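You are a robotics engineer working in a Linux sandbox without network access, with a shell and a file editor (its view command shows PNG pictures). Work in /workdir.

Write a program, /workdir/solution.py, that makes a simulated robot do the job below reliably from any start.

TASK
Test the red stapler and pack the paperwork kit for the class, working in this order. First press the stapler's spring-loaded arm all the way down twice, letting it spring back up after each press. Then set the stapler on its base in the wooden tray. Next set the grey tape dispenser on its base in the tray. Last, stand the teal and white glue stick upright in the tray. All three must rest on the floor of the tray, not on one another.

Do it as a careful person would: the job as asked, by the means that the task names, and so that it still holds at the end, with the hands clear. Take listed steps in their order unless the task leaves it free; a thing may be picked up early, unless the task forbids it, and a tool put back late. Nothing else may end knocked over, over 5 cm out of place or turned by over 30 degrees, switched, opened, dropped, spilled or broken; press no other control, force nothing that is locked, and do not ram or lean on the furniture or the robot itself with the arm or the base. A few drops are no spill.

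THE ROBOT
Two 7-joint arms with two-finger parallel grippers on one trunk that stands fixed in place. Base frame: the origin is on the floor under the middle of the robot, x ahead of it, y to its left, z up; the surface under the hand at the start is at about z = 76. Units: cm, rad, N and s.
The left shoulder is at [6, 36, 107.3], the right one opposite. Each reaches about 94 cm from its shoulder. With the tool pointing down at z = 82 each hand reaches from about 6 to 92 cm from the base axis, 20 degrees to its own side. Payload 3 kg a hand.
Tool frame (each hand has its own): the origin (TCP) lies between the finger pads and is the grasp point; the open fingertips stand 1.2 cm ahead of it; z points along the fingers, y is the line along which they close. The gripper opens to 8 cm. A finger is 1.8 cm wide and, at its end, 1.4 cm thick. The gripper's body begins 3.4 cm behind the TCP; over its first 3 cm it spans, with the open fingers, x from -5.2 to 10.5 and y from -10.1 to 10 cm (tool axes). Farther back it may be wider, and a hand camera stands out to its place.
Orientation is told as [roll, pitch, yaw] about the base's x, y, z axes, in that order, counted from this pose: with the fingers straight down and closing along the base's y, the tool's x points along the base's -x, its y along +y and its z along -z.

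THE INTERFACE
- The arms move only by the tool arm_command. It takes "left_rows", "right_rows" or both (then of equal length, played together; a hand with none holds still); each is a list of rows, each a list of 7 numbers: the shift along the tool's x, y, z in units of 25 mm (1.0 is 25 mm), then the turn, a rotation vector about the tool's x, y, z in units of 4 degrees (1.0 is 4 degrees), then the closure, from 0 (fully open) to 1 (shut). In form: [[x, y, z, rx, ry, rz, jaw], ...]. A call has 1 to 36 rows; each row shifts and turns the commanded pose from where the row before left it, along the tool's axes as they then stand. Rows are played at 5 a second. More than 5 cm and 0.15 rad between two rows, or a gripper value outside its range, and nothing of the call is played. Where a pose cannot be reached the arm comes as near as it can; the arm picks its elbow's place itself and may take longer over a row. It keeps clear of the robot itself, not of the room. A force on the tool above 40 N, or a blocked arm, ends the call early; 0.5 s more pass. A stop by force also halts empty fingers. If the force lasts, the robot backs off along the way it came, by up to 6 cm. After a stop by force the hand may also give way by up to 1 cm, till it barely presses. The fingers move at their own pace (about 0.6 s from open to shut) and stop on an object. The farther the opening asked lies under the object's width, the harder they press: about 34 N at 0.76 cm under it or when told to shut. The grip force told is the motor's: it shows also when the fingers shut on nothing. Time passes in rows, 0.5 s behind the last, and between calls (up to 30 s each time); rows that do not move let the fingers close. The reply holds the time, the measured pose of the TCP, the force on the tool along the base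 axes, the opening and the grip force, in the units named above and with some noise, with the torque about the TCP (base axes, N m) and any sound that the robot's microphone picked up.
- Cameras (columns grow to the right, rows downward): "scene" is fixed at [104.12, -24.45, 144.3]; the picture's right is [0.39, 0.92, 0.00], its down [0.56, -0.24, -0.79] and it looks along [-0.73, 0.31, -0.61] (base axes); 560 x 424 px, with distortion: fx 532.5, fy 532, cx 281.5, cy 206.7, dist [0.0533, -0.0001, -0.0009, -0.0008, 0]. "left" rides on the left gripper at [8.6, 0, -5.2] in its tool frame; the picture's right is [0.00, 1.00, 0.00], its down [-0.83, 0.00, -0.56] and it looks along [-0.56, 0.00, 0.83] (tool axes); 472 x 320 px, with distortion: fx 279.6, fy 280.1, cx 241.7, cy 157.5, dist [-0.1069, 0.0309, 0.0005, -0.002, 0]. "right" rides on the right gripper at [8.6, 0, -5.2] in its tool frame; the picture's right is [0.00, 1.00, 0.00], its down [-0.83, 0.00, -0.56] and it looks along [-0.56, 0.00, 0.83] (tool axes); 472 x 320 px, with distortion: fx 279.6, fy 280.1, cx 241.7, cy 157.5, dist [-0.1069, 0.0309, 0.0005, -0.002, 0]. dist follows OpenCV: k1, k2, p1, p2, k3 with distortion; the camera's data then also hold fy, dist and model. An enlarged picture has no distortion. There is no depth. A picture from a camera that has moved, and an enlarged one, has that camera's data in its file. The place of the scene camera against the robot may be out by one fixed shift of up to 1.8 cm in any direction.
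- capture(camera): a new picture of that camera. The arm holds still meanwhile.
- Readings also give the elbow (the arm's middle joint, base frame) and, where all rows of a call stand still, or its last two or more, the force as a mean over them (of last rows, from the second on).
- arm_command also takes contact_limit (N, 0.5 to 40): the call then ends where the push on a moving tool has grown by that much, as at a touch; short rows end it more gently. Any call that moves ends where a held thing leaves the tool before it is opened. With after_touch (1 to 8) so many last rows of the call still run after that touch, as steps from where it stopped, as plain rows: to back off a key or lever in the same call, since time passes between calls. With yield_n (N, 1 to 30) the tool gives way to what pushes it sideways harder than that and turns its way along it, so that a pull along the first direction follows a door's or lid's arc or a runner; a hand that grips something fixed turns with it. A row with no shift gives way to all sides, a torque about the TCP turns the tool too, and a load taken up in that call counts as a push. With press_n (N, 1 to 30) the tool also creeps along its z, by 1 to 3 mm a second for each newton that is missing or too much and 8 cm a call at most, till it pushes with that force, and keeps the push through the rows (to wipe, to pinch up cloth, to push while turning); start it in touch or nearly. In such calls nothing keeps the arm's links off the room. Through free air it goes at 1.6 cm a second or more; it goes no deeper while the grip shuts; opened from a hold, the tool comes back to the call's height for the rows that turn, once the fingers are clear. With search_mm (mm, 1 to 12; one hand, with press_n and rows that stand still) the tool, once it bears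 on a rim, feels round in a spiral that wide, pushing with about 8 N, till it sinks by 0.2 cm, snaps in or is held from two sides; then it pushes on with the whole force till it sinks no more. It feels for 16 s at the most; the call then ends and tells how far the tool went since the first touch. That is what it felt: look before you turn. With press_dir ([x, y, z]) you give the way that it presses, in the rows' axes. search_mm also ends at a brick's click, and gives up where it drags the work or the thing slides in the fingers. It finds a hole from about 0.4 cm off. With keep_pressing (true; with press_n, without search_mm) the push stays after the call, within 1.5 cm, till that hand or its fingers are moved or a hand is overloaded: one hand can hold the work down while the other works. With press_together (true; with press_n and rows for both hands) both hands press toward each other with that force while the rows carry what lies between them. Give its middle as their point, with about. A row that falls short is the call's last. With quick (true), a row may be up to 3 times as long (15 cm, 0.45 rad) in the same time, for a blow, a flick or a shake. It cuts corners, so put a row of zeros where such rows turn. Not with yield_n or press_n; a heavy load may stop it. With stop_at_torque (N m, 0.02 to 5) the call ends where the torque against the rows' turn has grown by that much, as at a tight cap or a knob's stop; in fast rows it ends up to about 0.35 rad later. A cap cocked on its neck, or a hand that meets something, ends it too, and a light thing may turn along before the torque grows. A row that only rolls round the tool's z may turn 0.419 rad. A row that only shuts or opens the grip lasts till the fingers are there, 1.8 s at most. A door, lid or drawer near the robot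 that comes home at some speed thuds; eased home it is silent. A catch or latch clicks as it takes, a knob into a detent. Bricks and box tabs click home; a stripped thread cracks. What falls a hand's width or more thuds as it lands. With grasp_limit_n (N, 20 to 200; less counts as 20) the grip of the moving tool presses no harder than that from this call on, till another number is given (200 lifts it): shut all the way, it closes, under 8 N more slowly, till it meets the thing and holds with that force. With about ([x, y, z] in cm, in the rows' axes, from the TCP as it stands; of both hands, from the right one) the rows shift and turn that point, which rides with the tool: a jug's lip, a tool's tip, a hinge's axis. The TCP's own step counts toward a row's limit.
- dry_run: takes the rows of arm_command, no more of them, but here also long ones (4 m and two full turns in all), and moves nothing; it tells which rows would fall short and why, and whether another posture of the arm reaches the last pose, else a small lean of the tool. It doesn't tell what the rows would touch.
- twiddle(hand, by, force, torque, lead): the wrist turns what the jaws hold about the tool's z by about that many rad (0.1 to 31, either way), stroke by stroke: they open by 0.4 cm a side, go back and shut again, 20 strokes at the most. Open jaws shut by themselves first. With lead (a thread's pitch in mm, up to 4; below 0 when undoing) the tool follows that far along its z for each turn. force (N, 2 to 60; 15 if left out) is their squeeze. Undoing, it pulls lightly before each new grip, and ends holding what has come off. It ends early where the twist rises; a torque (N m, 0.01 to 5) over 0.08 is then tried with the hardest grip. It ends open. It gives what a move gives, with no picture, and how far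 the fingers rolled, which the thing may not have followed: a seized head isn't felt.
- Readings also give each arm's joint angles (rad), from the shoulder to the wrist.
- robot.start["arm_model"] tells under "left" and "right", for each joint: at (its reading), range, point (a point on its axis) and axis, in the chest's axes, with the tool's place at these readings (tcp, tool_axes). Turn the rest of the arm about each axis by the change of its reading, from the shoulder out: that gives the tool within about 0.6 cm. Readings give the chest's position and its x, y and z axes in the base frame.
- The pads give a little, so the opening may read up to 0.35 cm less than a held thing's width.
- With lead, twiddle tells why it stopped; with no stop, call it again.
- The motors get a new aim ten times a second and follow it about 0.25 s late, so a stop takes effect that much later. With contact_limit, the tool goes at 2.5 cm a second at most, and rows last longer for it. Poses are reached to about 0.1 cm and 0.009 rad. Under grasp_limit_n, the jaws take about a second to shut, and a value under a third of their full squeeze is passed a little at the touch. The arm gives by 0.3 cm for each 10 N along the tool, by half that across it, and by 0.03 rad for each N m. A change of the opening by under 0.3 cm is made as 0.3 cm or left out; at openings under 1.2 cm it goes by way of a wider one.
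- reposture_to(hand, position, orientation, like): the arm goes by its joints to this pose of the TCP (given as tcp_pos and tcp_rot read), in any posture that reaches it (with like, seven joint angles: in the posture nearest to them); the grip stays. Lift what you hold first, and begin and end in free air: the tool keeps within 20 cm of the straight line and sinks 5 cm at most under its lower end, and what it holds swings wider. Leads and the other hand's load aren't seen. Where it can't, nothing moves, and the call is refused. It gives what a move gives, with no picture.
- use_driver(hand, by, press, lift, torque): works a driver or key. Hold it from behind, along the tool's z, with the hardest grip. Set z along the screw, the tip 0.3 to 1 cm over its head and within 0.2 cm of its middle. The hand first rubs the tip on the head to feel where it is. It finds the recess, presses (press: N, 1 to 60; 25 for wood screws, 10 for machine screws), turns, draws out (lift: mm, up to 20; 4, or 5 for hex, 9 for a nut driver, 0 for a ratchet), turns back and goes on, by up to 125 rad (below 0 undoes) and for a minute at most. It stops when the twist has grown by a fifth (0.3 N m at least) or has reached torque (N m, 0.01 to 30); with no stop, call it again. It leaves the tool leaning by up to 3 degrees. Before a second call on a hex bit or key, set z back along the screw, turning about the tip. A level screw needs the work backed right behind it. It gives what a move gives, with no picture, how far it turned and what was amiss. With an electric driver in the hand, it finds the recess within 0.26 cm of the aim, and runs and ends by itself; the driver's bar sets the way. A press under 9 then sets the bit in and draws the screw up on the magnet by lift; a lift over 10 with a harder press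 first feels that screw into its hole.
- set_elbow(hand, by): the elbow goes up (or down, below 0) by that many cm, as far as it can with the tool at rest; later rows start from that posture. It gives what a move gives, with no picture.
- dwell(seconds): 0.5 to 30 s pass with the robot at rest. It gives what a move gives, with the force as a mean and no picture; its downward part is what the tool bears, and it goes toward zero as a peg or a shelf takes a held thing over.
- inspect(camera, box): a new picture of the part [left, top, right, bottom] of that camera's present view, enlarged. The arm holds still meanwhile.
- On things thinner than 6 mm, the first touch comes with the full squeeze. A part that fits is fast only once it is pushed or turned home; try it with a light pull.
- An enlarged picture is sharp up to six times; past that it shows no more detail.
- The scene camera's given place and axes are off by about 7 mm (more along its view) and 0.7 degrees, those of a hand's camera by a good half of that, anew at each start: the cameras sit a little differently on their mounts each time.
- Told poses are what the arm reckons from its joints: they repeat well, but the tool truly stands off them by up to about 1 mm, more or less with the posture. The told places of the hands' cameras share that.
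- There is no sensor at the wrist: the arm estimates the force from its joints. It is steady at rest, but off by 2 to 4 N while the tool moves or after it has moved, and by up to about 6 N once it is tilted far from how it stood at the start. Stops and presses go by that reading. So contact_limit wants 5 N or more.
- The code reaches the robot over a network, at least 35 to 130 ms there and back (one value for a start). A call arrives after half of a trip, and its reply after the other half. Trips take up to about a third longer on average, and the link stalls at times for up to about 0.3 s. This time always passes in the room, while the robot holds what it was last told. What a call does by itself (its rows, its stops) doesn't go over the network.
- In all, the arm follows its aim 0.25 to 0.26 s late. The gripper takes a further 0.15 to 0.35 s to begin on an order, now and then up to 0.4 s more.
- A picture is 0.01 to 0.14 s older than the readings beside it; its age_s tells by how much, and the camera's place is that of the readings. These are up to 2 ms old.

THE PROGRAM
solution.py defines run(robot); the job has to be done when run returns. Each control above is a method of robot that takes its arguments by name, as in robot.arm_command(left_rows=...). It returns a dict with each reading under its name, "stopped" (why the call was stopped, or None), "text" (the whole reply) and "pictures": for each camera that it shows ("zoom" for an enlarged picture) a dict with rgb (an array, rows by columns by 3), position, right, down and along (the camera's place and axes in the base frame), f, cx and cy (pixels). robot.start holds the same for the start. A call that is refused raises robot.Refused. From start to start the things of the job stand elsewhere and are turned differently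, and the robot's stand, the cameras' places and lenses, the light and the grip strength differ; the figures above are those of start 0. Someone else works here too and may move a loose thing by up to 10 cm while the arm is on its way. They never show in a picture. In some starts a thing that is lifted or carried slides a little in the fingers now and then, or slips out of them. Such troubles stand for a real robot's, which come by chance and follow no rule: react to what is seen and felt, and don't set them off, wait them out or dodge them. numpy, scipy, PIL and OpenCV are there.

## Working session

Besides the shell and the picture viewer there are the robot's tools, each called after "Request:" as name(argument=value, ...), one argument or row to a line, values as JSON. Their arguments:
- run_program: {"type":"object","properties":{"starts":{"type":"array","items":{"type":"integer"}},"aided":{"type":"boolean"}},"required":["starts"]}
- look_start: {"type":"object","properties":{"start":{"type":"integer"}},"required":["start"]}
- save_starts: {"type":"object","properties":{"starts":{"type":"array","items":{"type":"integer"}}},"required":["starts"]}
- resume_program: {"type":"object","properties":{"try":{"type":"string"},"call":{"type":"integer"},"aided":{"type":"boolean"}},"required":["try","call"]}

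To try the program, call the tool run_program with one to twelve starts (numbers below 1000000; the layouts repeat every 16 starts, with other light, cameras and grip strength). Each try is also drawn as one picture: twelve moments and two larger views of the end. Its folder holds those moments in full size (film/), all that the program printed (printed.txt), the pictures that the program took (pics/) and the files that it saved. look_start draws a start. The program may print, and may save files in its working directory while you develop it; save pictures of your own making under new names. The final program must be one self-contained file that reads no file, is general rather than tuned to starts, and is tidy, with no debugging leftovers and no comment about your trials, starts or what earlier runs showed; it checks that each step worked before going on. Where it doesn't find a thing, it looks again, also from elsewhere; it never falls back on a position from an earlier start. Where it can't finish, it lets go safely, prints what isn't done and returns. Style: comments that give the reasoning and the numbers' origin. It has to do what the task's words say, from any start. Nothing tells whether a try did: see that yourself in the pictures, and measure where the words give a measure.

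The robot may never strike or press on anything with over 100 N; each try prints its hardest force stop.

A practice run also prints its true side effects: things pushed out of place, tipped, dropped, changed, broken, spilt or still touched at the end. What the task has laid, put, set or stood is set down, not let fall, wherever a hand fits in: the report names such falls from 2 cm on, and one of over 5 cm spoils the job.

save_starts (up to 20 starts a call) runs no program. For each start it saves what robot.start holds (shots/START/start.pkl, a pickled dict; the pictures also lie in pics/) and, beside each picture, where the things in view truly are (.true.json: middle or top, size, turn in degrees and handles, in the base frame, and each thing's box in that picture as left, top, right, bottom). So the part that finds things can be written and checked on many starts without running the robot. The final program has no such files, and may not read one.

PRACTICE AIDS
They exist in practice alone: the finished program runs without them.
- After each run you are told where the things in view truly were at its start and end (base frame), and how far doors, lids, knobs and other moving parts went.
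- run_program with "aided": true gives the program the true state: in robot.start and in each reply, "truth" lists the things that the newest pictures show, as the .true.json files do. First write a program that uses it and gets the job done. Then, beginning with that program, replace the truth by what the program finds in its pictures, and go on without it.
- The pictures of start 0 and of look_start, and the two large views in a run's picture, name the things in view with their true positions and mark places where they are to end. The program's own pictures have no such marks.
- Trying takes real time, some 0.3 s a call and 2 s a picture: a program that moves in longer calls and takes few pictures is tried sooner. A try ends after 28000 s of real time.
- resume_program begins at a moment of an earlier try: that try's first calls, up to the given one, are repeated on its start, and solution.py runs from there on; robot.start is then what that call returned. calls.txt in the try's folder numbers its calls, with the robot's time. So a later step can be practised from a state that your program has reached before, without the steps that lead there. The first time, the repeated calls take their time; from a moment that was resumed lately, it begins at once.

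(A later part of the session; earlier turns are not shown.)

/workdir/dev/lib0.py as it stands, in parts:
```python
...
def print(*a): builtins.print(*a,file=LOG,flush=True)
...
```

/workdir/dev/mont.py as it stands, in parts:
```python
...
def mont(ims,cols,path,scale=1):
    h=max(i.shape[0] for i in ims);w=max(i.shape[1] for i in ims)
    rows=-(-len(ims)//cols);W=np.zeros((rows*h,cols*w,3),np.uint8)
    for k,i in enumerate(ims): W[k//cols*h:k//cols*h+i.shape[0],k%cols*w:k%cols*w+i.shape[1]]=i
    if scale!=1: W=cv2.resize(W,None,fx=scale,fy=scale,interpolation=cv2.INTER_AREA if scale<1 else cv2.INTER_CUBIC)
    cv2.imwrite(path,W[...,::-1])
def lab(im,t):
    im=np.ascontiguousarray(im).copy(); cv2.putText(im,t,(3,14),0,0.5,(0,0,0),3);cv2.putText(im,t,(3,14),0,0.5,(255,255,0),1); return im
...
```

```bash
cd /workdir && cat dev/geo.py dev/mont.py dev/shape.py dev/shapes0.py dev/joint.py dev/t3.py dev/t4.py; python3 summ.py; nproc; free -g
```

```text
import numpy as np, cv2, math
def proj(pic,P):
    P=np.asarray(P,float)-pic['position']
    z=P@pic['along']; x=P@pic['right']/z; y=P@pic['down']/z
    d=pic.get('dist')
    if d is not None:
        k1,k2,p1,p2,k3=d; r2=x*x+y*y; g=1+k1*r2+k2*r2*r2+k3*r2**3
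        x,y=x*g+2*p1*x*y+p2*(r2+2*x*x), y*g+p1*(r2+2*y*y)+2*p2*x*y
    return np.stack([pic['f']*x+pic['cx'],pic.get('fy',pic['f'])*y+pic['cy']],-1)
def ray(pic,uv):
    uv=np.asarray(uv,float).reshape(-1,1,2)
    K=np.array([[pic['f'],0,pic['cx']],[0,pic.get('fy',pic['f']),pic['cy']],[0,0,1]])
    d=pic.get('dist'); n=cv2.undistortPoints(uv,K,None if d is None else np.array(d,float)).reshape(-1,2)
    return n[:,:1]*pic['right']+n[:,1:]*pic['down']+pic['along']
def frame(t):
    a=math.radians(t['yaw']); c=np.array(t['centre'],float); c[2]=t['foot_top_z'][0]
    return c,np.array([[math.cos(a),-math.sin(a),0],[math.sin(a),math.cos(a),0],[0,0,1]])
def drawbox(im,pic,t,col=(0,255,0),s=1):
    c,R=frame(t); L,W,H=t['size']
    P=np.array([[x*L/2,y*W/2,z*H] for x in(-1,1) for y in(-1,1) for z in(0,1)])@R.T+c
    for i in range(8):
        for j in range(i):
            if bin(i^j).count('1')==1:
                u=proj(pic,np.linspace(P[i],P[j],10))
                cv2.polylines(im,[np.round(((u+.5)*s-.5)*16).astype(np.int32)],False,col,1,cv2.LINE_AA,4)
def ortho(pic,t,plane,val,ur,vr,res=30):
    # rectified view on a plane of the object's frame with a cm grid
    c,R=frame(t); u=np.arange(ur[0],ur[1],1/res); v=np.arange(vr[1],vr[0],-1/res); U,V=np.meshgrid(u,v); K=np.full_like(U,val)
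    P=np.stack({'z':(U,V,K),'y':(U,K,V),'x':(K,U,V)}[plane],-1)@R.T+c
    uv=proj(pic,P).astype(np.float32); im=cv2.remap(pic['rgb'],uv[...,0],uv[...,1],cv2.INTER_CUBIC)
    o=im.copy()
    for a in range(math.ceil(ur[0]),math.ceil(ur[1])):
        x=round((a-ur[0])*res); cv2.line(o,(x,0),(x,o.shape[0]),(0,255,255) if a else (255,0,255),1); cv2.putText(im,str(a),(x+2,10),0,.35,(0,0,255),1); cv2.putText(o,str(a),(x+2,10),0,.35,(0,0,255),1)
    for a in range(math.ceil(vr[0]),math.ceil(vr[1])):
        y=round((vr[1]-a)*res); cv2.line(o,(0,y),(o.shape[1],y),(0,255,255) if a else (255,0,255),1); cv2.putText(im,str(a),(2,y-2),0,.35,(0,0,255),1); cv2.putText(o,str(a),(2,y-2),0,.35,(0,0,255),1)
    return cv2.addWeighted(im,.75,o,.25,0)
import sys,pickle,numpy as np,cv2
def mont(ims,cols,path,scale=1):
    h=max(i.shape[0] for i in ims);w=max(i.shape[1] for i in ims)
    rows=-(-len(ims)//cols);W=np.zeros((rows*h,cols*w,3),np.uint8)
    for k,i in enumerate(ims): W[k//cols*h:k//cols*h+i.shape[0],k%cols*w:k%cols*w+i.shape[1]]=i
    if scale!=1: W=cv2.resize(W,None,fx=scale,fy=scale,interpolation=cv2.INTER_AREA if scale<1 else cv2.INTER_CUBIC)
    cv2.imwrite(path,W[...,::-1])
def lab(im,t):
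    im=np.ascontiguousarray(im).copy(); cv2.putText(im,t,(3,14),0,0.5,(0,0,0),3);cv2.putText(im,t,(3,14),0,0.5,(255,255,0),1); return im
if __name__=='__main__':
    L=pickle.load(open(sys.argv[1],'rb'))
    sel=sys.argv[2].split(',') if len(sys.argv)>2 else None
    mont([lab(e['pic']['rgb'],e['tag']) for e in L if not sel or e['tag'] in sel],3,'pics/m.png')
from load import *
globals().update(src('a','b','c'))
from geo import frame
from mont import mont,lab
from types import SimpleNamespace as NS
np.set_printoptions(precision=2,suppress=True,linewidth=200)
M=pickle.load(open('dev/mounts.pkl','rb'))
def ring(r,n=20): a=np.arange(n)*2*np.pi/n; return np.c_[r*np.cos(a),r*np.sin(a)]
def stap(x):
    us=[x[0],-6.6,-4.5,-1,3,6.2,x[1]]; P=[]
    for u,(w,lo,hi) in zip(us,x[2:].reshape(-1,3)):
        for v,t in((1,0),(1,.45),(.85,.75),(.5,.95),(0,1)):
            P+=[[u,s*v*w,lo+t*(hi-lo)] for s in(-1,1)]
    return NS(colour='red',coloured=[np.array(P)],plain=[],samples=80)
def disp(x):
    cu,cz,r,w,eu,ez=x
    c=ring(r,32); roll=np.array([[cu+a,v,cz+b] for a,b in c for v in(-w,w)])
    strip=np.array([[u,v,z] for u,z in((eu,ez),(cu-.17*r,cz+.985*r)) for v in(-w,w)])
    prof=[(-4,0),(-4,3.1),(2.8,4.9),(7,3.3),(7.4,0)]
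    pl=[np.array([[u,s*v,z] for u,z in prof for v in(1.7,2.8)]) for s in(-1,1)]+[np.array([[cu+a,s*v,cz+b] for a,b in ring(1.4,12) for v in(w,2.1)]) for s in(-1,1)]
    return NS(colour='tape',coloured=[roll,strip],plain=pl,samples=50)
def glue(x):
    r,lo,hi,r2=x
    return NS(colour='teal',coloured=[np.array([[*c,z] for q,z in((r,lo),(r,hi-.3),(r2,hi)) for c in ring(q)])],plain=[],samples=40)
def tray(x):
    a,b,h,a0,b0,r=x
    P=[[np.sign(c[0])*(A-r)+c[0],np.sign(c[1])*(B-r)+c[1],z] for A,B,z in((a,b,h),(a0,b0,0.1)) for c in ring(r,16)@turn([0,0,np.pi/16])[:2,:2]]
    return NS(colour='wood',coloured=[np.array(P)],plain=[],samples=120)
S={'stapler':(stap,[-7.2,7.2, 1,4.1,5.0, 1.7,3.9,5.6, 1.85,3.7,5.9, 1.85,3.3,5.7, 1.8,2.9,5.0, 1.7,2.6,4.3, 1.2,2.7,3.7]),
'tape dispenser':(disp,[2.6,4.3,2.9,.97,-6.7,5.7]),'glue stick':(glue,[1.22,5.4,9.7,1.0]),'wooden project tray':(tray,[12,8.5,2.7,11.9,8.4,1.2])}
D=[]
for d in M:
    for e in pickle.load(open(d+'/log.pkl','rb')):
        if e['hand']!='scene' and e['tag'].startswith(('sv','hover','near')):
            v=View(e['pic'],e['hand'],e['pose'],8.0); v.remount(M[d][e['hand']]); v.colour('red'); v.rgb=v.rgb.astype(np.uint8); D.append((v,e['truth'],e['tag']))
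ims=[]
for n,(f,x) in S.items():
    x=np.array(x,float); x0=x.copy()
    U=[(v,Pose(*frame(T[n]))) for v,T,t in D if (t[:2]=='sv' or n in t) and np.linalg.norm(np.array(T[n]['centre'][:2])-v.position[:2])<32]
    for it in range(5):
        th=f(x); J=[];r=[];W=[]
        ths=[f(x+.05*np.eye(len(x))[i]) for i in range(len(x))]
        for v,p in U:
            e=edges(v,th,p,.5)
            if e is None: continue
            P,N,o,s,dp=e; uv=v.project(P)
            def sup(t): return np.array([(v.project(apply(p,q))@N.T).max(0) for q in t.coloured])
            s0=sup(th); k=np.abs(s0-(uv*N).sum(1)).argmin(0); ii=np.arange(len(k))
            J.append(np.array([(sup(t)-s0)[k,ii]/.05 for t in ths]).T*(dp/280)[:,None]); r.append(o*dp/280); W.append(s*(25/np.maximum(dp,20))**2)
        J,r,W=np.vstack(J),np.concatenate(r),np.concatenate(W); w=W/(1+(r/.15)**2)**2
        x=x+np.linalg.solve(J.T@(J*w[:,None])+3*np.eye(len(x)),J.T@(r*w)-3*(x-x0))
    print(n,len(U),x,'mad',np.median(np.abs(r[W>.2])).round(3))
    for v,p in [U[i] for i in (0,1,2,len(U)-1)]:
        e=edges(v,f(x),p,.5)
        if e is None: continue
        P,N,o,s,dp=e; uv=v.project(P); c=uv.mean(0); h=max(np.ptp(uv,axis=0).max()*.65,30); k=160/h
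        A=np.array([[k,0,160-k*c[0]],[0,k,160-k*c[1]]]); im=cv2.warpAffine(v.rgb,A,(320,320))
        for q,q2,ss in zip(uv,uv+N*o[:,None],s):
            cv2.circle(im,tuple((q*k+A[:,2]).round().astype(int)),1,(0,255,0),-1)
            if ss>.1: cv2.circle(im,tuple((q2*k+A[:,2]).round().astype(int)),1,(255,0,255),-1)
        ims.append(im)
mont(ims,4,'pics/m.png')
from load import *
globals().update(src('a','b','c'))
from geo import frame
from mont import mont,lab
from types import SimpleNamespace as NS
np.set_printoptions(precision=2,suppress=True,linewidth=200)
M=pickle.load(open('dev/mounts.pkl','rb'))
def ring(r,n=20): a=np.arange(n)*2*np.pi/n; return np.c_[r*np.cos(a),r*np.sin(a)]
def stap(x):
    us=[x[0],-6.6,-4.5,-1,3,6.2,x[1]]; P=[]
    for u,(w,lo,hi) in zip(us,x[2:].reshape(-1,3)):
        for v,t in((1,0),(1,.45),(.85,.75),(.5,.95),(0,1)):
            P+=[[u,s*v*w,lo+t*(hi-lo)] for s in(-1,1)]
    return NS(colour='red',coloured=[np.array(P)],plain=[],samples=80)
def disp(x):
    cu,cz,r,w,eu,ez=x
    c=ring(r,32); roll=np.array([[cu+a,v,cz+b] for a,b in c for v in(-w,w)])
    strip=np.array([[u,v,z] for u,z in((eu,ez),(cu-.17*r,cz+.985*r)) for v in(-w,w)])
    prof=[(-4,0),(-4,3.1),(2.8,4.9),(7,3.3),(7.4,0)]
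    pl=[np.array([[u,s*v,z] for u,z in prof for v in(1.7,2.8)]) for s in(-1,1)]+[np.array([[cu+a,s*v,cz+b] for a,b in ring(1.4,12) for v in(w,2.1)]) for s in(-1,1)]
    return NS(colour='tape',coloured=[roll,strip],plain=pl,samples=50)
def glue(x):
    r,lo,hi,r2=x
    return NS(colour='teal',coloured=[np.array([[*c,z] for q,z in((r,lo),(r,hi-.3),(r2,hi)) for c in ring(q)])],plain=[],samples=40)
def tray(x):
    a,b,h,a0,b0,r=x
    P=[[np.sign(c[0])*(A-r)+c[0],np.sign(c[1])*(B-r)+c[1],z] for A,B,z in((a,b,h),(a0,b0,0.1)) for c in ring(r,16)@turn([0,0,np.pi/16])[:2,:2]]
    return NS(colour='wood',coloured=[np.array(P)],plain=[],samples=120)
S={'stapler':(stap,[-7.2,7.2, 1,4.1,5.0, 1.7,3.9,5.6, 1.85,3.7,5.9, 1.85,3.3,5.7, 1.8,2.9,5.0, 1.7,2.6,4.3, 1.2,2.7,3.7]),
'tape dispenser':(disp,[2.6,4.3,2.9,.97,-6.7,5.7]),'glue stick':(glue,[1.22,5.4,9.7,1.0]),'wooden project tray':(tray,[12,8.5,2.7,11.9,8.4,1.2])}
exec(open('dev/shapes0.py').read())
X={'stapler':[-6.77,7.16,0.86,4.24,5.,1.59,3.96,5.73,1.82,3.8,6.02,1.84,3.42,5.92,1.75,2.91,5.07,1.72,2.68,4.5,1.25,2.84,3.97],'tape dispenser':[2.82,4.,3.01,1.05,-6.59,5.62],'glue stick':[1.16,5.96,9.6,1.03],'wooden project tray':[12.05,8.58,2.4,11.94,8.35,1.24]}
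X={k:np.array(v) for k,v in X.items()}; X0={k:np.array(S[k][1],float) for k in S}
D=[]
for d in M:
    for e in pickle.load(open(d+'/log.pkl','rb')):
        if e['hand']!='scene' and e['tag'].startswith(('sv','hover','near','at_')):
            v=View(e['pic'],e['hand'],e['pose'],8.0); v.remount(M[d][e['hand']]); v.colour('red'); v.rgb=v.rgb.astype(np.uint8); v.maps={k:a for k,a in v.maps.items()}; v.d=d; D.append((v,e['truth'],e['tag']))
def tp(T,n):
    o,R=frame(T[n])
    if n=='stapler': ax=T['stapler arm']['axis']; R=turn([0,0,math.atan2(ax[0],-ax[1])])
    return Pose(o,R)
def uses(v,T,t): return [n for n in S if (t[:2]=='sv' or n in t) and np.linalg.norm(np.array(T[n]['centre'][:2])-v.position[:2])<40]
MT={d:{h:m.copy() for h,m in M[d].items()} for d in M}
spread=np.array([.3]*3+[.005]*3)
for rnd in range(4):
    TH={n:S[n][0](X[n]) for n in S}
    for d in M:
        for h in('left','right'):
            E=[]
            for v,T,t in D:
                if v.d==d and v.hand==h:
                    for n in uses(v,T,t):
                        e=edges(v,TH[n],tp(T,n),.6)
                        if e: E.append((v,e[0],e[1],(v.project(e[0])*e[1]).sum(1)+e[2],e[3],e[4]))
            def res(x):
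                o=[]
                for v,P,N,tg,s,dp in E:
                    p,A=v.camera(x*spread); q=(P-p)@A@v.lens.T; o.append((((q[:,:2]/q[:,2:])*N).sum(1)-tg)*dp/280/.12*np.sqrt(s))
                return np.r_[np.concatenate(o),x]
            MT[d][h]=least_squares(res,MT[d][h]/spread,loss='soft_l1').x*spread
    for v,T,t in D: v.remount(MT[v.d][v.hand])
    for n,(f,_) in S.items():
        x=X[n]; U=[(v,tp(T,n)) for v,T,t in D if n in uses(v,T,t)]
        th=f(x); J=[];r=[];W=[]; ths=[f(x+.05*np.eye(len(x))[i]) for i in range(len(x))]
        for v,p in U:
            e=edges(v,th,p,.4)
            if e is None: continue
            P,N,o,s,dp=e; uv=v.project(P)
            def sup(t): return np.array([(v.project(apply(p,q))@N.T).max(0) for q in t.coloured])
            s0=sup(th); k=np.abs(s0-(uv*N).sum(1)).argmin(0); ii=np.arange(len(k))
            J.append(np.array([(sup(t)-s0)[k,ii]/.05 for t in ths]).T*(dp/280)[:,None]); r.append(o*dp/280); W.append(s*(25/np.maximum(dp,20))**2*(dp>4))
        J,r,W=np.vstack(J),np.concatenate(r),np.concatenate(W); w=W/(1+(r/.15)**2)**2
        X[n]=x+np.linalg.solve(J.T@(J*w[:,None])+3*np.eye(len(x)),J.T@(r*w)-3*(x-X0[n]))
        if rnd==3: print(n,X[n],'mad',np.median(np.abs(r[W>.2])).round(3))
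pickle.dump((MT,X),open('dev/truemounts.pkl','wb'))
ims=[]
for d in M:
    print(d[-7:],*[np.r_[MT[d][h][:3],np.degrees(MT[d][h][3:])] for h in('left','right')],'err',*[(M[d][h]-MT[d][h])[:3] for h in('left','right')])
    for h in('left','right'):
        v=[v for v,T,t in D if v.d==d and v.hand==h][0]
        yy,xx=np.meshgrid(np.arange(-7.5,7.5,.025),np.arange(3.2,-1.5,-.025)); pt,R=v.tool
        P=np.stack([np.full_like(yy,.9),yy,xx],-1)@R.T+pt
        im=sample(v.rgb,v.project(P)); ims.append(np.hstack([im[:,:200],im[:,-200:]]))
mont(ims[:12],3,'pics/m.png')
from load import *
globals().update(src('a','b','c'))
np.set_printoptions(precision=2,suppress=True,linewidth=200)
MT,X=pickle.load(open('dev/truemounts.pkl','rb'))
out={};C=[];E=[]
for d in sorted(glob.glob('runs/006_*')):
    L=pickle.load(open(d+'/log.pkl','rb'))
    V=[View(e['pic'],e['hand'],e['pose'],8.0) for e in L if e['tag'][:2]=='sv']
    m,g,cs=calibrate(V)
    for v,P,px,b in cs:
        p,A=v.camera(MT[d][v.hand]); r=v.tool.R.T@A@np.linalg.inv(v.lens)@np.r_[px,1]; o=v.tool.R.T@(p-v.tool.p); q=o+r*(.9-o[0])/r[0]; C.append([abs(q[1])-4,q[2],b])
    E+=[m[h]-MT[d][h] for h in m]
    print(d[-8:],len(cs),np.abs(g[-4:]).max().round(3),*[np.r_[(m[h]-MT[d][h])[:3],np.degrees((m[h]-MT[d][h])[3:])] for h in m]); out[d]=m
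C=np.array(C); print(np.median(C,0),C.std(0),C.min(0),C.max(0)); E=np.array(E)*[1,1,1,57,57,57]; print(E.mean(0),E.std(0))
pickle.dump(out,open('dev/mounts.pkl','wb'))
from load import *
import json,os
globals().update(src('a','b'))
from geo import frame
np.set_printoptions(precision=2,suppress=True,linewidth=200)
M=pickle.load(open('dev/mounts.pkl','rb'))
def chroma(rgb):
    l=np.log(cv2.GaussianBlur(rgb,(0,0),.8)+8); return np.dstack([l[...,0]-l[...,1],l[...,1]-l[...,2]])
def white(v):
    c=chroma(v.rgb)[::3,::3].reshape(-1,2); g=v.rgb[::3,::3].reshape(-1,3); c=c[(g.max(1)<245)&(g.min(1)>25)&(v.valid[::3,::3].ravel()>0)]
    m=np.zeros(2)
    for r in(.25,.15,.1,.08): m=np.median(c[np.linalg.norm(c-m,axis=1)<r],0)
    return m
lin=np.linspace
P={'stapler':[[u,v,5.3-.13*u] for u in lin(-5,5,12) for v in(-.6,0,.6)],
'tape dispenser':[[u,v,5.7+(u+7)*.165] for u in lin(-6,2.5,14) for v in(-.3,0,.3)],
'glue stick':[[0,0,z] for z in lin(7,9,8)],
'wooden project tray':[[u,v,.6] for u in lin(-10,10,14) for v in lin(-6.5,6.5,8)]}
cols={'stapler':(255,0,0),'tape dispenser':(200,200,0),'glue stick':(0,200,200),'wooden project tray':(150,80,0)}
im=np.full((800,1200,3),255,np.uint8)
def px(c): return (int(500+c[0]*300),int(550-c[1]*300))
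for a in np.arange(-1.5,2.3,.25): cv2.line(im,px((a,-1)),px((a,2)),(220,220,220)); cv2.putText(im,f'{a:.2f}',px((a,-.75)),0,.4,(0,0,0))
for a in np.arange(-.75,2,.25): cv2.line(im,px((-2,a)),px((3,a)),(220,220,220)); cv2.putText(im,f'{a:.2f}',px((-1.6,a)),0,.4,(0,0,0))
for d in M:
    L=pickle.load(open(d+'/log.pkl','rb')); ws=[]
    for e in L:
        if e['hand']=='scene' or not e['tag'].startswith(('sv','hover')): continue
        v=View(e['pic'],e['hand'],e['pose'],8.0); v.remount(M[d][e['hand']]); w=white(v); c=chroma(v.rgb)-w; ws.append((e['hand'][0],w.round(2).tolist()))
        for n in P:
            if n=='wooden project tray' and e['tag'][:2]!='sv': continue
            o,R=frame(e['truth'][n]); uv=v.project(np.array(P[n])@R.T+o).round().astype(int)
            ok=(uv>=0).all(1)&(uv<v.size).all(1); uv=uv[ok]; uv=uv[v.valid[uv[:,1],uv[:,0]]>0]
            if np.linalg.norm(o[:2]-v.position[:2])>35: continue
            for q in c[uv[:,1],uv[:,0]]: cv2.circle(im,px(q),1,cols[n],-1)
    print(d[-7:],[(h,round(w[0],2),round(w[1],2)) for h,w in ws[:8]])
< truncated lines 247-272 >
....01, -0.01, 107.33] [105.49  -1.87 150.2 ] [-0.7176  0.0285 -0.6959] 474.6 279.6
    {'name': 'stapler arm', 'centre': [48.9, 12.5, 80.1], 'handles': [[50.6, 16.3, 81.6]], 'axis': [-0.92, 0.4, 0.0], 'pivot': [46.6, 7.2, 78.4], 'now': -0.0, 'shut_open': [0.0, 9.0]}
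    {'name': 'stapler', 'centre': [49.0, 12.6, 77.6], 'size': [15.0, 3.8, 3.2], 'yaw': -114.0, 'foot_top_z': [76.0, 79.2]}
    {'name': 'tray', 'top': [50.9, -6.7, 76.6], 'size': [22.8, 15.8], 'yaw': -176.0}
    {'name': 'tape dispenser', 'centre': [52.5, -29.6, 79.6], 'size': [15.0, 5.8, 7.2], 'yaw': -68.0, 'foot_top_z': [76.0, 83.2]}
    {'name': 'glue stick', 'centre': [66.8, 10.0, 80.8], 'size': [2.5, 2.4, 9.7], 'yaw': 154.0, 'foot_top_z': [76.0, 85.7]}
    {'name': 'wooden project tray', 'centre': [50.9, -6.7, 77.4], 'size': [24.0, 17.0, 2.8], 'yaw': -176.0, 'foot_top_z': [76.0, 78.8]}
    others: [('receipt pad', [74.0, -35.0]), ('braided zip pull', [72.4, -15.1]), ('braided zip pull', [72.4, -9.9]), ('bead jar lid', [69.0, 55.0]), ('pale pink bead box', [81.8, -10.0]), ('bead jar', [69.0, 55.0]), ('silver bead box', [83.2, -10.0])]
== 4 [47.9, 37.48, 100.7] [0.001, 0.0, 0.0] [65.56, -19.06, 110.02] [0.0, 0.0, 0.0] [0.01, -0.02, 107.31] [ 43.5  -74.32 139.73] [ 0.0276  0.8142 -0.58  ] 444.7 279.6
    {'name': 'stapler arm', 'centre': [59.4, 35.9, 80.1], 'handles': [[55.6, 34.2, 81.6]], 'axis': [0.39, -0.92, 0.0], 'pivot': [64.7, 38.1, 78.4], 'now': -0.0, 'shut_open': [0.0, 9.0]}
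    {'name': 'stapler', 'centre': [59.3, 35.8, 77.6], 'size': [15.0, 3.8, 3.2], 'yaw': 23.0, 'foot_top_z': [76.0, 79.2]}
    {'name': 'tray', 'top': [51.3, 0.4, 76.6], 'size': [22.8, 15.8], 'yaw': -94.0}
    {'name': 'tape dispenser', 'centre': [51.9, -29.9, 79.6], 'size': [15.0, 5.8, 7.2], 'yaw': 89.0, 'foot_top_z': [76.0, 83.2]}
    {'name': 'glue stick', 'centre': [66.4, 20.0, 80.8], 'size': [2.5, 2.4, 9.7], 'yaw': -2.0, 'foot_top_z': [76.0, 85.7]}
    others: [('braided zip pull', [77.4, -15.1]), ('braided zip pull', [77.4, -9.9]), ('bead jar', [74.0, 55.0]), ('pale pink bead box', [86.8, -10.0]), ('receipt pad', [79.0, -35.0]), ('silver bead box', [88.2, -10.0]), ('bead jar lid', [74.0, 64.0])]
== 5 [55.35, 36.07, 109.77] [0.002, 0.001, -0.002] [65.67, -13.94, 110.55] [0.0, 0.0, 0.0] [0.01, -0.01, 107.29] [100.32 -10.94 148.36] [-0.6871  0.2412 -0.6853] 538.5 279.6
    {'name': 'stapler arm', 'centre': [47.8, 28.5, 80.1], 'handles': [[50.6, 25.5, 81.6]], 'axis': [0.73, 0.68, 0.0], 'pivot': [43.9, 32.7, 78.4], 'now': -0.0, 'shut_open': [0.0, 9.0]}
    {'name': 'stapler', 'centre': [47.9, 28.4, 77.6], 'size': [15.0, 3.8, 3.2], 'yaw': 133.0, 'foot_top_z': [76.0, 79.2]}
    {'name': 'tray', 'top': [50.2, 6.3, 76.6], 'size': [22.8, 15.8], 'yaw': 106.0}
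    {'name': 'tape dispenser', 'centre': [50.2, -19.1, 79.6], 'size': [15.0, 5.8, 7.2], 'yaw': -108.0, 'foot_top_z': [76.0, 83.2]}
    {'name': 'glue stick', 'centre': [65.9, 6.2, 80.8], 'size': [2.5, 2.4, 9.7], 'yaw': 76.0, 'foot_top_z': [76.0, 85.7]}
    others: [('braided zip pull', [72.4, -10.1]), ('braided zip pull', [72.4, -4.9]), ('pale pink bead box', [81.8, -5.0]), ('bead jar lid', [69.0, 60.0]), ('silver bead box', [83.2, -5.0]), ('peach bead box', [84.5, -4.8]), ('receipt pad', [74.0, -30.0])]
== 6 [54.58, 29.63, 104.38] [0.0, 0.0, 0.0] [61.31, -16.82, 100.97] [0.0, 0.0, 0.0] [-0.0, -0.01, 107.3] [ 83.52  67.7  138.32] [-0.4309 -0.6571 -0.6185] 456.0 279.6
    {'name': 'stapler arm', 'centre': [57.0, 32.3, 80.1], 'handles': [[53.5, 34.4, 81.6]], 'axis': [-0.51, -0.86, 0.0], 'pivot': [62.0, 29.4, 78.4], 'now': -0.0, 'shut_open': [0.0, 9.0]}
    {'name': 'stapler', 'centre': [56.9, 32.4, 77.6], 'size': [15.0, 3.8, 3.2], 'yaw': -31.0, 'foot_top_z': [76.0, 79.2]}
    {'name': 'tray', 'top': [55.0, -1.9, 76.6], 'size': [22.8, 15.8], 'yaw': 154.0}
    {'name': 'tape dispenser', 'centre': [51.1, -32.4, 79.6], 'size': [15.0, 5.8, 7.2], 'yaw': -163.0, 'foot_top_z': [76.0, 83.2]}
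    {'name': 'glue stick', 'centre': [76.8, 3.1, 80.8], 'size': [2.5, 2.4, 9.7], 'yaw': 106.0, 'foot_top_z': [76.0, 85.7]}
    {'name': 'wooden project tray', 'centre': [55.0, -1.9, 77.4], 'size': [24.0, 17.0, 2.8], 'yaw': 154.0, 'foot_top_z': [76.0, 78.8]}
    others: [('braided zip pull', [77.4, -15.1]), ('braided zip pull', [77.4, -9.9]), ('pale pink bead box', [86.8, -10.0]), ('receipt pad', [79.0, -35.0]), ('silver bead box', [88.2, -10.0]), ('peach bead box', [89.5, -9.8])]
== 7 [57.2, 24.49, 102.29] [0.0, 0.0, 0.0] [55.32, -22.96, 100.49] [0.0, -0.002, 0.0] [-0.01, -0.03, 107.3] [ 84.3  -63.75 153.51] [-0.5089  0.5497 -0.6625] 508.9 279.6
    {'name': 'stapler arm', 'centre': [53.5, 29.8, 80.1], 'handles': [[51.5, 33.4, 81.6]], 'axis': [-0.88, -0.47, 0.0], 'pivot': [56.2, 24.7, 78.4], 'now': -0.0, 'shut_open': [0.0, 9.0]}
    {'name': 'stapler', 'centre': [53.4, 29.9, 77.6], 'size': [15.0, 3.8, 3.2], 'yaw': -62.0, 'foot_top_z': [76.0, 79.2]}
    {'name': 'tray', 'top': [53.7, 4.0, 76.6], 'size': [22.8, 15.8], 'yaw': 25.0}
    {'name': 'tape dispenser', 'centre': [44.9, -43.6, 79.7], 'size': [15.0, 5.8, 7.2], 'yaw': -124.0, 'foot_top_z': [76.0, 83.4]}
    {'name': 'glue stick', 'centre': [61.7, -21.0, 80.8], 'size': [2.5, 2.4, 9.7], 'yaw': 76.0, 'foot_top_z': [76.0, 85.7]}
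    {'name': 'wooden project tray', 'centre': [53.7, 4.0, 77.4], 'size': [24.0, 17.0, 2.8], 'yaw': 25.0, 'foot_top_z': [76.0, 78.8]}
    others: [('braided zip pull', [72.4, -20.1]), ('braided zip pull', [72.4, -14.9]), ('bead jar lid', [69.0, 50.0]), ('receipt pad', [74.0, -40.0]), ('pale pink bead box', [81.8, -15.0]), ('bead jar', [69.0, 50.0]), ('silver bead box', [83.2, -15.0])]
== 8 [54.79, 36.91, 102.04] [-0.001, 0.0, 0.002] [66.56, -13.48, 105.62] [0.0, 0.0, 0.0] [-0.0, 0.0, 107.3] [104.62 -32.31 150.12] [-0.6388  0.365  -0.6773] 501.8 279.6
    {'name': 'stapler arm', 'centre': [50.9, 32.5, 80.1], 'handles': [[50.0, 28.5, 81.6]], 'axis': [0.97, -0.23, 0.0], 'pivot': [52.3, 38.1, 78.4], 'now': -0.0, 'shut_open': [0.0, 9.0]}
    {'name': 'stapler', 'centre': [50.9, 32.4, 77.6], 'size': [15.0, 3.8, 3.2], 'yaw': 77.0, 'foot_top_z': [76.0, 79.2]}
    {'name': 'tray', 'top': [59.0, 5.0, 76.6], 'size': [22.8, 15.8], 'yaw': 90.0}
    {'name': 'tape dispenser', 'centre': [53.6, -23.0, 79.6], 'size': [15.0, 5.8, 7.2], 'yaw': 103.0, 'foot_top_z': [76.0, 83.2]}
    {'name': 'glue stick', 'centre': [82.8, 1.5, 80.8], 'size': [2.5, 2.4, 9.7], 'yaw': -75.0, 'foot_top_z': [76.0, 85.7]}
    {'name': 'wooden project tray', 'centre': [59.0, 5.0, 77.4], 'size': [24.0, 17.0, 2.8], 'yaw': 90.0, 'foot_top_z': [76.0, 78.8]}
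    others: [('braided zip pull', [77.4, -10.1]), ('braided zip pull', [77.4, -4.9]), ('bead jar lid', [74.0, 60.0]), ('pale pink bead box', [86.8, -5.0]), ('receipt pad', [79.0, -30.0]), ('silver bead box', [88.2, -5.0])]
== 9 [47.37, 33.91, 101.39] [0.0, -0.001, -0.005] [50.59, -18.86, 110.57] [0.0, 0.0, 0.0] [-0.01, -0.01, 107.32] [112.17 -17.53 149.46] [-0.7454  0.1668 -0.6454] 517.6 279.6
    {'name': 'stapler arm', 'centre': [54.6, 26.8, 80.1], 'handles': [[52.9, 30.6, 81.6]], 'axis': [-0.92, -0.4, 0.0], 'pivot': [56.9, 21.5, 78.4], 'now': -0.0, 'shut_open': [0.0, 9.0]}
    {'name': 'stapler', 'centre': [54.5, 26.9, 77.6], 'size': [15.0, 3.8, 3.2], 'yaw': -66.0, 'foot_top_z': [76.0, 79.2]}
    {'name': 'tray', 'top': [59.6, 3.1, 76.6], 'size': [22.8, 15.8], 'yaw': -93.0}
    {'name': 'tape dispenser', 'centre': [55.2, -35.4, 79.6], 'size': [15.0, 5.8, 7.2], 'yaw': -140.0, 'foot_top_z': [76.0, 83.2]}
    {'name': 'glue stick', 'centre': [69.0, 18.8, 80.8], 'size': [2.5, 2.4, 9.7], 'yaw': 103.0, 'foot_top_z': [76.0, 85.7]}
    {'name': 'wooden project tray', 'centre': [59.6, 3.1, 77.4], 'size': [24.0, 17.0, 2.8], 'yaw': -93.0, 'foot_top_z': [76.0, 78.8]}
    others: [('bead jar', [74.0, 55.0]), ('braided zip pull', [77.4, -15.1]), ('braided zip pull', [77.4, -9.9]), ('bead jar lid', [74.0, 64.0])]
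== 10 [43.75, 35.9, 109.61] [0.002, -0.002, 0.0] [59.36, -2.21, 110.48] [0.0, 0.0, 0.0] [-0.01, 0.01, 107.29] [113.63 -51.98 173.45] [-0.5954  0.4289 -0.6794] 572.4 279.6
    {'name': 'stapler arm', 'centre': [46.0, 39.7, 80.1], 'handles': [[50.1, 39.2, 81.6]], 'axis': [0.11, 0.99, 0.0], 'pivot': [40.2, 40.4, 78.4], 'now': -0.0, 'shut_open': [0.0, 9.0]}
    {'name': 'stapler', 'centre': [46.1, 39.7, 77.6], 'size': [15.0, 3.8, 3.2], 'yaw': 173.0, 'foot_top_z': [76.0, 79.2]}
    {'name': 'tray', 'top': [53.4, 19.7, 76.6], 'size': [22.8, 15.8], 'yaw': 5.0}
    {'name': 'tape dispenser', 'centre': [54.1, -25.7, 79.6], 'size': [15.0, 5.8, 7.2], 'yaw': 73.0, 'foot_top_z': [76.0, 83.2]}
    {'name': 'glue stick', 'centre': [67.0, 1.1, 80.8], 'size': [2.5, 2.4, 9.7], 'yaw': 128.0, 'foot_top_z': [76.0, 85.7]}
    {'name': 'wooden project tray', 'centre': [53.4, 19.7, 77.4], 'size': [24.0, 17.0, 2.8], 'yaw': 5.0, 'foot_top_z': [76.0, 78.8]}
    others: [('braided zip pull', [72.4, -4.9]), ('braided zip pull', [72.4, -10.1]), ('pale pink bead box', [81.8, -5.0]), ('silver bead box', [83.2, -5.0]), ('peach bead box', [84.5, -4.8]), ('pale pink bead box', [85.9, -4.8])]
== 11 [54.16, 39.87, 101.76] [0.0, 0.0, 0.0] [57.1, -11.35, 100.95] [0.0, 0.0, 0.0] [0.0, -0.0, 107.3] [ 89.65 -40.85 156.54] [-0.4777  0.5078 -0.7169] 464.5 279.6
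    {'name': 'stapler arm', 'centre': [67.8, 38.8, 80.1], 'handles': [[68.3, 42.9, 81.6]], 'axis': [-0.99, 0.13, 0.0], 'pivot': [67.0, 33.1, 78.4], 'now': -0.0, 'shut_open': [0.0, 9.0]}
    {'name': 'stapler', 'centre': [67.8, 38.9, 77.6], 'size': [15.0, 3.8, 3.2], 'yaw': -98.0, 'foot_top_z': [76.0, 79.2]}
    {'name': 'tray', 'top': [56.0, 6.4, 76.6], 'size': [22.8, 15.8], 'yaw': 62.0}
    {'name': 'tape dispenser', 'centre': [50.5, -22.6, 79.6], 'size': [15.0, 5.8, 7.2], 'yaw': 59.0, 'foot_top_z': [76.0, 83.2]}
    {'name': 'glue stick', 'centre': [75.1, 4.6, 80.8], 'size': [2.5, 2.4, 9.7], 'yaw': -172.0, 'foot_top_z': [76.0, 85.7]}
    {'name': 'wooden project tray', 'centre': [56.0, 6.4, 77.4], 'size': [24.0, 17.0, 2.8], 'yaw': 62.0, 'foot_top_z': [76.0, 78.8]}
    others: [('braided zip pull', [77.4, -10.1]), ('braided zip pull', [77.4, -4.9]), ('bead jar lid', [74.0, 60.0]), ('bead jar', [74.0, 60.0]), ('receipt pad', [79.0, -30.0]), ('pale pink bead box', [86.8, -5.0]), ('silver bead box', [88.2, -5.0])]
== 12 [44.31, 27.09, 103.05] [0.0, 0.0, 0.0] [55.95, -16.78, 109.49] [0.0, 0.0, 0.0] [0.01, 0.01, 107.3] [ 22.46 -67.66 133.16] [ 0.3186  0.7857 -0.5303] 484.5 279.6
    {'name': 'stapler arm', 'centre': [55.4, 24.3, 80.1], 'handles': [[51.3, 24.7, 81.6]], 'axis': [-0.11, -0.99, 0.0], 'pivot': [61.2, 23.7, 78.4], 'now': -0.0, 'shut_open': [0.0, 9.0]}
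    {'name': 'stapler', 'centre': [55.3, 24.3, 77.6], 'size': [15.0, 3.8, 3.2], 'yaw': -6.0, 'foot_top_z': [76.0, 79.2]}
    {'name': 'tray', 'top': [50.9, 4.3, 76.6], 'size': [22.8, 15.8], 'yaw': -97.0}
    {'name': 'tape dispenser', 'centre': [57.4, -31.8, 79.6], 'size': [15.0, 5.8, 7.2], 'yaw': 179.0, 'foot_top_z': [76.0, 83.2]}
    {'name': 'glue stick', 'centre': [70.7, 13.0, 80.8], 'size': [2.5, 2.4, 9.7], 'yaw': 62.0, 'foot_top_z': [76.0, 85.7]}
    {'name': 'wooden project tray', 'centre': [50.9, 4.3, 77.4], 'size': [24.0, 17.0, 2.8], 'yaw': -97.0, 'foot_top_z': [76.0, 78.8]}
    others: [('braided zip pull', [72.4, -10.1]), ('braided zip pull', [72.4, -4.9]), ('receipt pad', [74.0, -30.0]), ('pale pink bead box', [81.8, -5.0]), ('silver bead box', [83.2, -5.0]), ('peach bead box', [84.5, -4.8])]
== 13 [47.71, 37.34, 108.06] [0.0, 0.0, 0.002] [66.42, -15.52, 106.36] [0.0, 0.0, 0.0] [0.02, 0.02, 107.28] [111.43 -17.4  142.92] [-0.7039  0.2924 -0.6474] 480.4 279.6
    {'name': 'stapler arm', 'centre': [55.0, 31.0, 80.1], 'handles': [[51.0, 31.9, 81.6]], 'axis': [-0.23, -0.97, 0.0], 'pivot': [60.6, 29.7, 78.4], 'now': -0.0, 'shut_open': [0.0, 9.0]}
    {'name': 'stapler', 'centre': [54.9, 31.0, 77.6], 'size': [15.0, 3.8, 3.2], 'yaw': -13.0, 'foot_top_z': [76.0, 79.2]}
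    {'name': 'tray', 'top': [53.2, 12.0, 76.6], 'size': [22.8, 15.8], 'yaw': 9.0}
    {'name': 'tape dispenser', 'centre': [60.7, -17.1, 79.6], 'size': [15.0, 5.8, 7.2], 'yaw': -174.0, 'foot_top_z': [76.0, 83.2]}
    {'name': 'glue stick', 'centre': [81.3, -2.2, 80.8], 'size': [2.5, 2.4, 9.7], 'yaw': -29.0, 'foot_top_z': [76.0, 85.7]}
    others: [('braided zip pull', [77.4, -15.1]), ('braided zip pull', [77.4, -9.9]), ('pale pink bead box', [86.8, -10.0]), ('silver bead box', [88.2, -10.0]), ('pale pink bead box', [90.9, -9.8]), ('receipt pad', [79.0, -35.0]), ('bead jar lid', [74.0, 55.0])]
== 14 [51.86, 37.5, 107.86] [0.0, 0.0, 0.0] [64.18, -24.32, 108.17] [-0.002, -0.002, 0.0] [-0.0, -0.02, 107.3] [ 33.44 -70.93 134.88] [ 0.193   0.8218 -0.5361] 478.2 279.6
    {'name': 'stapler arm', 'centre': [49.5, 30.7, 80.1], 'handles': [[53.4, 29.5, 81.6]], 'axis': [0.31, 0.95, 0.0], 'pivot': [44.0, 32.5, 78.4], 'now': -0.0, 'shut_open': [0.0, 9.0]}
    {'name': 'stapler', 'centre': [49.6, 30.7, 77.6], 'size': [15.0, 3.8, 3.2], 'yaw': 162.0, 'foot_top_z': [76.0, 79.2]}
    {'name': 'tray', 'top': [53.7, 7.2, 76.6], 'size': [22.8, 15.8], 'yaw': -177.0}
    {'name': 'tape dispenser', 'centre': [62.6, -28.4, 79.6], 'size': [15.0, 5.8, 7.2], 'yaw': -94.0, 'foot_top_z': [76.0, 83.2]}
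    {'name': 'glue stick', 'centre': [84.5, 3.9, 80.8], 'size': [2.5, 2.4, 9.7], 'yaw': -142.0, 'foot_top_z': [76.0, 85.7]}
    others: [('braided zip pull', [77.4, -15.1]), ('bead jar lid', [74.0, 55.0]), ('braided zip pull', [77.4, -9.9]), ('receipt pad', [79.0, -35.0]), ('bead jar', [74.0, 55.0]), ('pale pink bead box', [86.8, -10.0]), ('silver bead box', [88.2, -10.0])]
== 15 [60.7, 23.58, 105.41] [-0.001, 0.0, -0.001] [60.66, -26.98, 99.74] [0.0, 0.0, 0.0] [-0.01, 0.02, 107.3] [ 27.09  58.54 144.32] [ 0.2548 -0.6881 -0.6794] 562.5 279.6
    {'name': 'stapler arm', 'centre': [58.8, 25.9, 80.1], 'handles': [[54.7, 25.5, 81.6]], 'axis': [0.1, -1.0, 0.0], 'pivot': [64.6, 26.5, 78.4], 'now': -0.0, 'shut_open': [0.0, 9.0]}
    {'name': 'stapler', 'centre': [58.7, 25.9, 77.6], 'size': [15.0, 3.8, 3.2], 'yaw': 6.0, 'foot_top_z': [76.0, 79.2]}
    {'name': 'tray', 'top': [58.8, 2.5, 76.6], 'size': [22.8, 15.8], 'yaw': -105.0}
    {'name': 'tape dispenser', 'centre': [51.2, -29.8, 79.6], 'size': [15.0, 5.8, 7.2], 'yaw': 59.0, 'foot_top_z': [76.0, 83.2]}
    {'name': 'glue stick', 'centre': [65.2, -19.5, 80.8], 'size': [2.5, 2.4, 9.7], 'yaw': 11.0, 'foot_top_z': [76.0, 85.7]}
    {'name': 'wooden project tray', 'centre': [58.8, 2.5, 77.4], 'size': [24.0, 17.0, 2.8], 'yaw': -105.0, 'foot_top_z': [76.0, 78.8]}
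    others: [('braided zip pull', [77.4, -20.1]), ('braided zip pull', [77.4, -14.9]), ('receipt pad', [79.0, -40.0]), ('pale pink bead box', [86.8, -15.0]), ('bead jar lid', [74.0, 50.0]), ('silver bead box', [88.2, -15.0])]
2
               total        used        free      shared  buff/cache   available
Mem:               3           0           3           0           0           3
Swap:              0           0           0
```

View /workdir/start0/pics/000_scene.png

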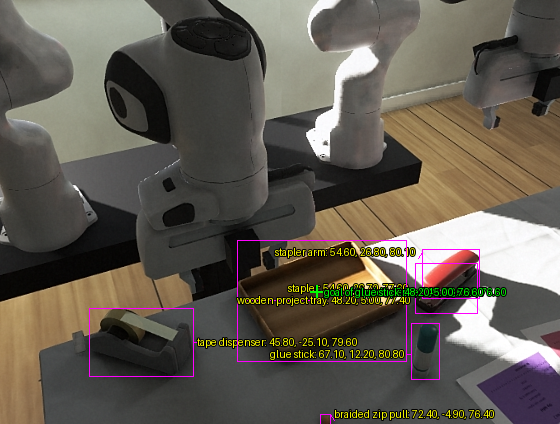

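```bash
cd /workdir && python3 dev/mont.py runs/006_start9/log.pkl && python3 -c "
import cv2
i=cv2.imread('pics/m.png');print(i.shape)
" && python3 - <<'E'
import sys;sys.path.insert(0,'dev')
import pickle
from mont import *
L=pickle.load(open('runs/006_start9/log.pkl','rb'))
print([e['tag'] for e in L])
mont([lab(e['pic']['rgb'],e['tag']+' '+e['hand']) for e in L if e['hand']!='scene'],5,'pics/m.png',0.7)
E
```

```text
(3200, 1416, 3)
['sv0', 'sv0', 'sv1', 'sv1', 'sv2', 'sv2', 'hover_stapler', 'prepress', 'pressed', 'prepress', 'pressed', 'hover_stapler', 'near_stapler', 'at_stapler', 'held_stapler', 'over_stapler', 'placed_stapler', 'hover_tape dispenser', 'near_tape dispenser', 'at_tape dispenser', 'held_tape dispenser', 'over_tape dispenser', 'placed_tape dispenser', 'hover_glue stick', 'near_glue stick', 'at_glue stick', 'held_glue stick', 'over_glue stick', 'placed_glue stick']
```

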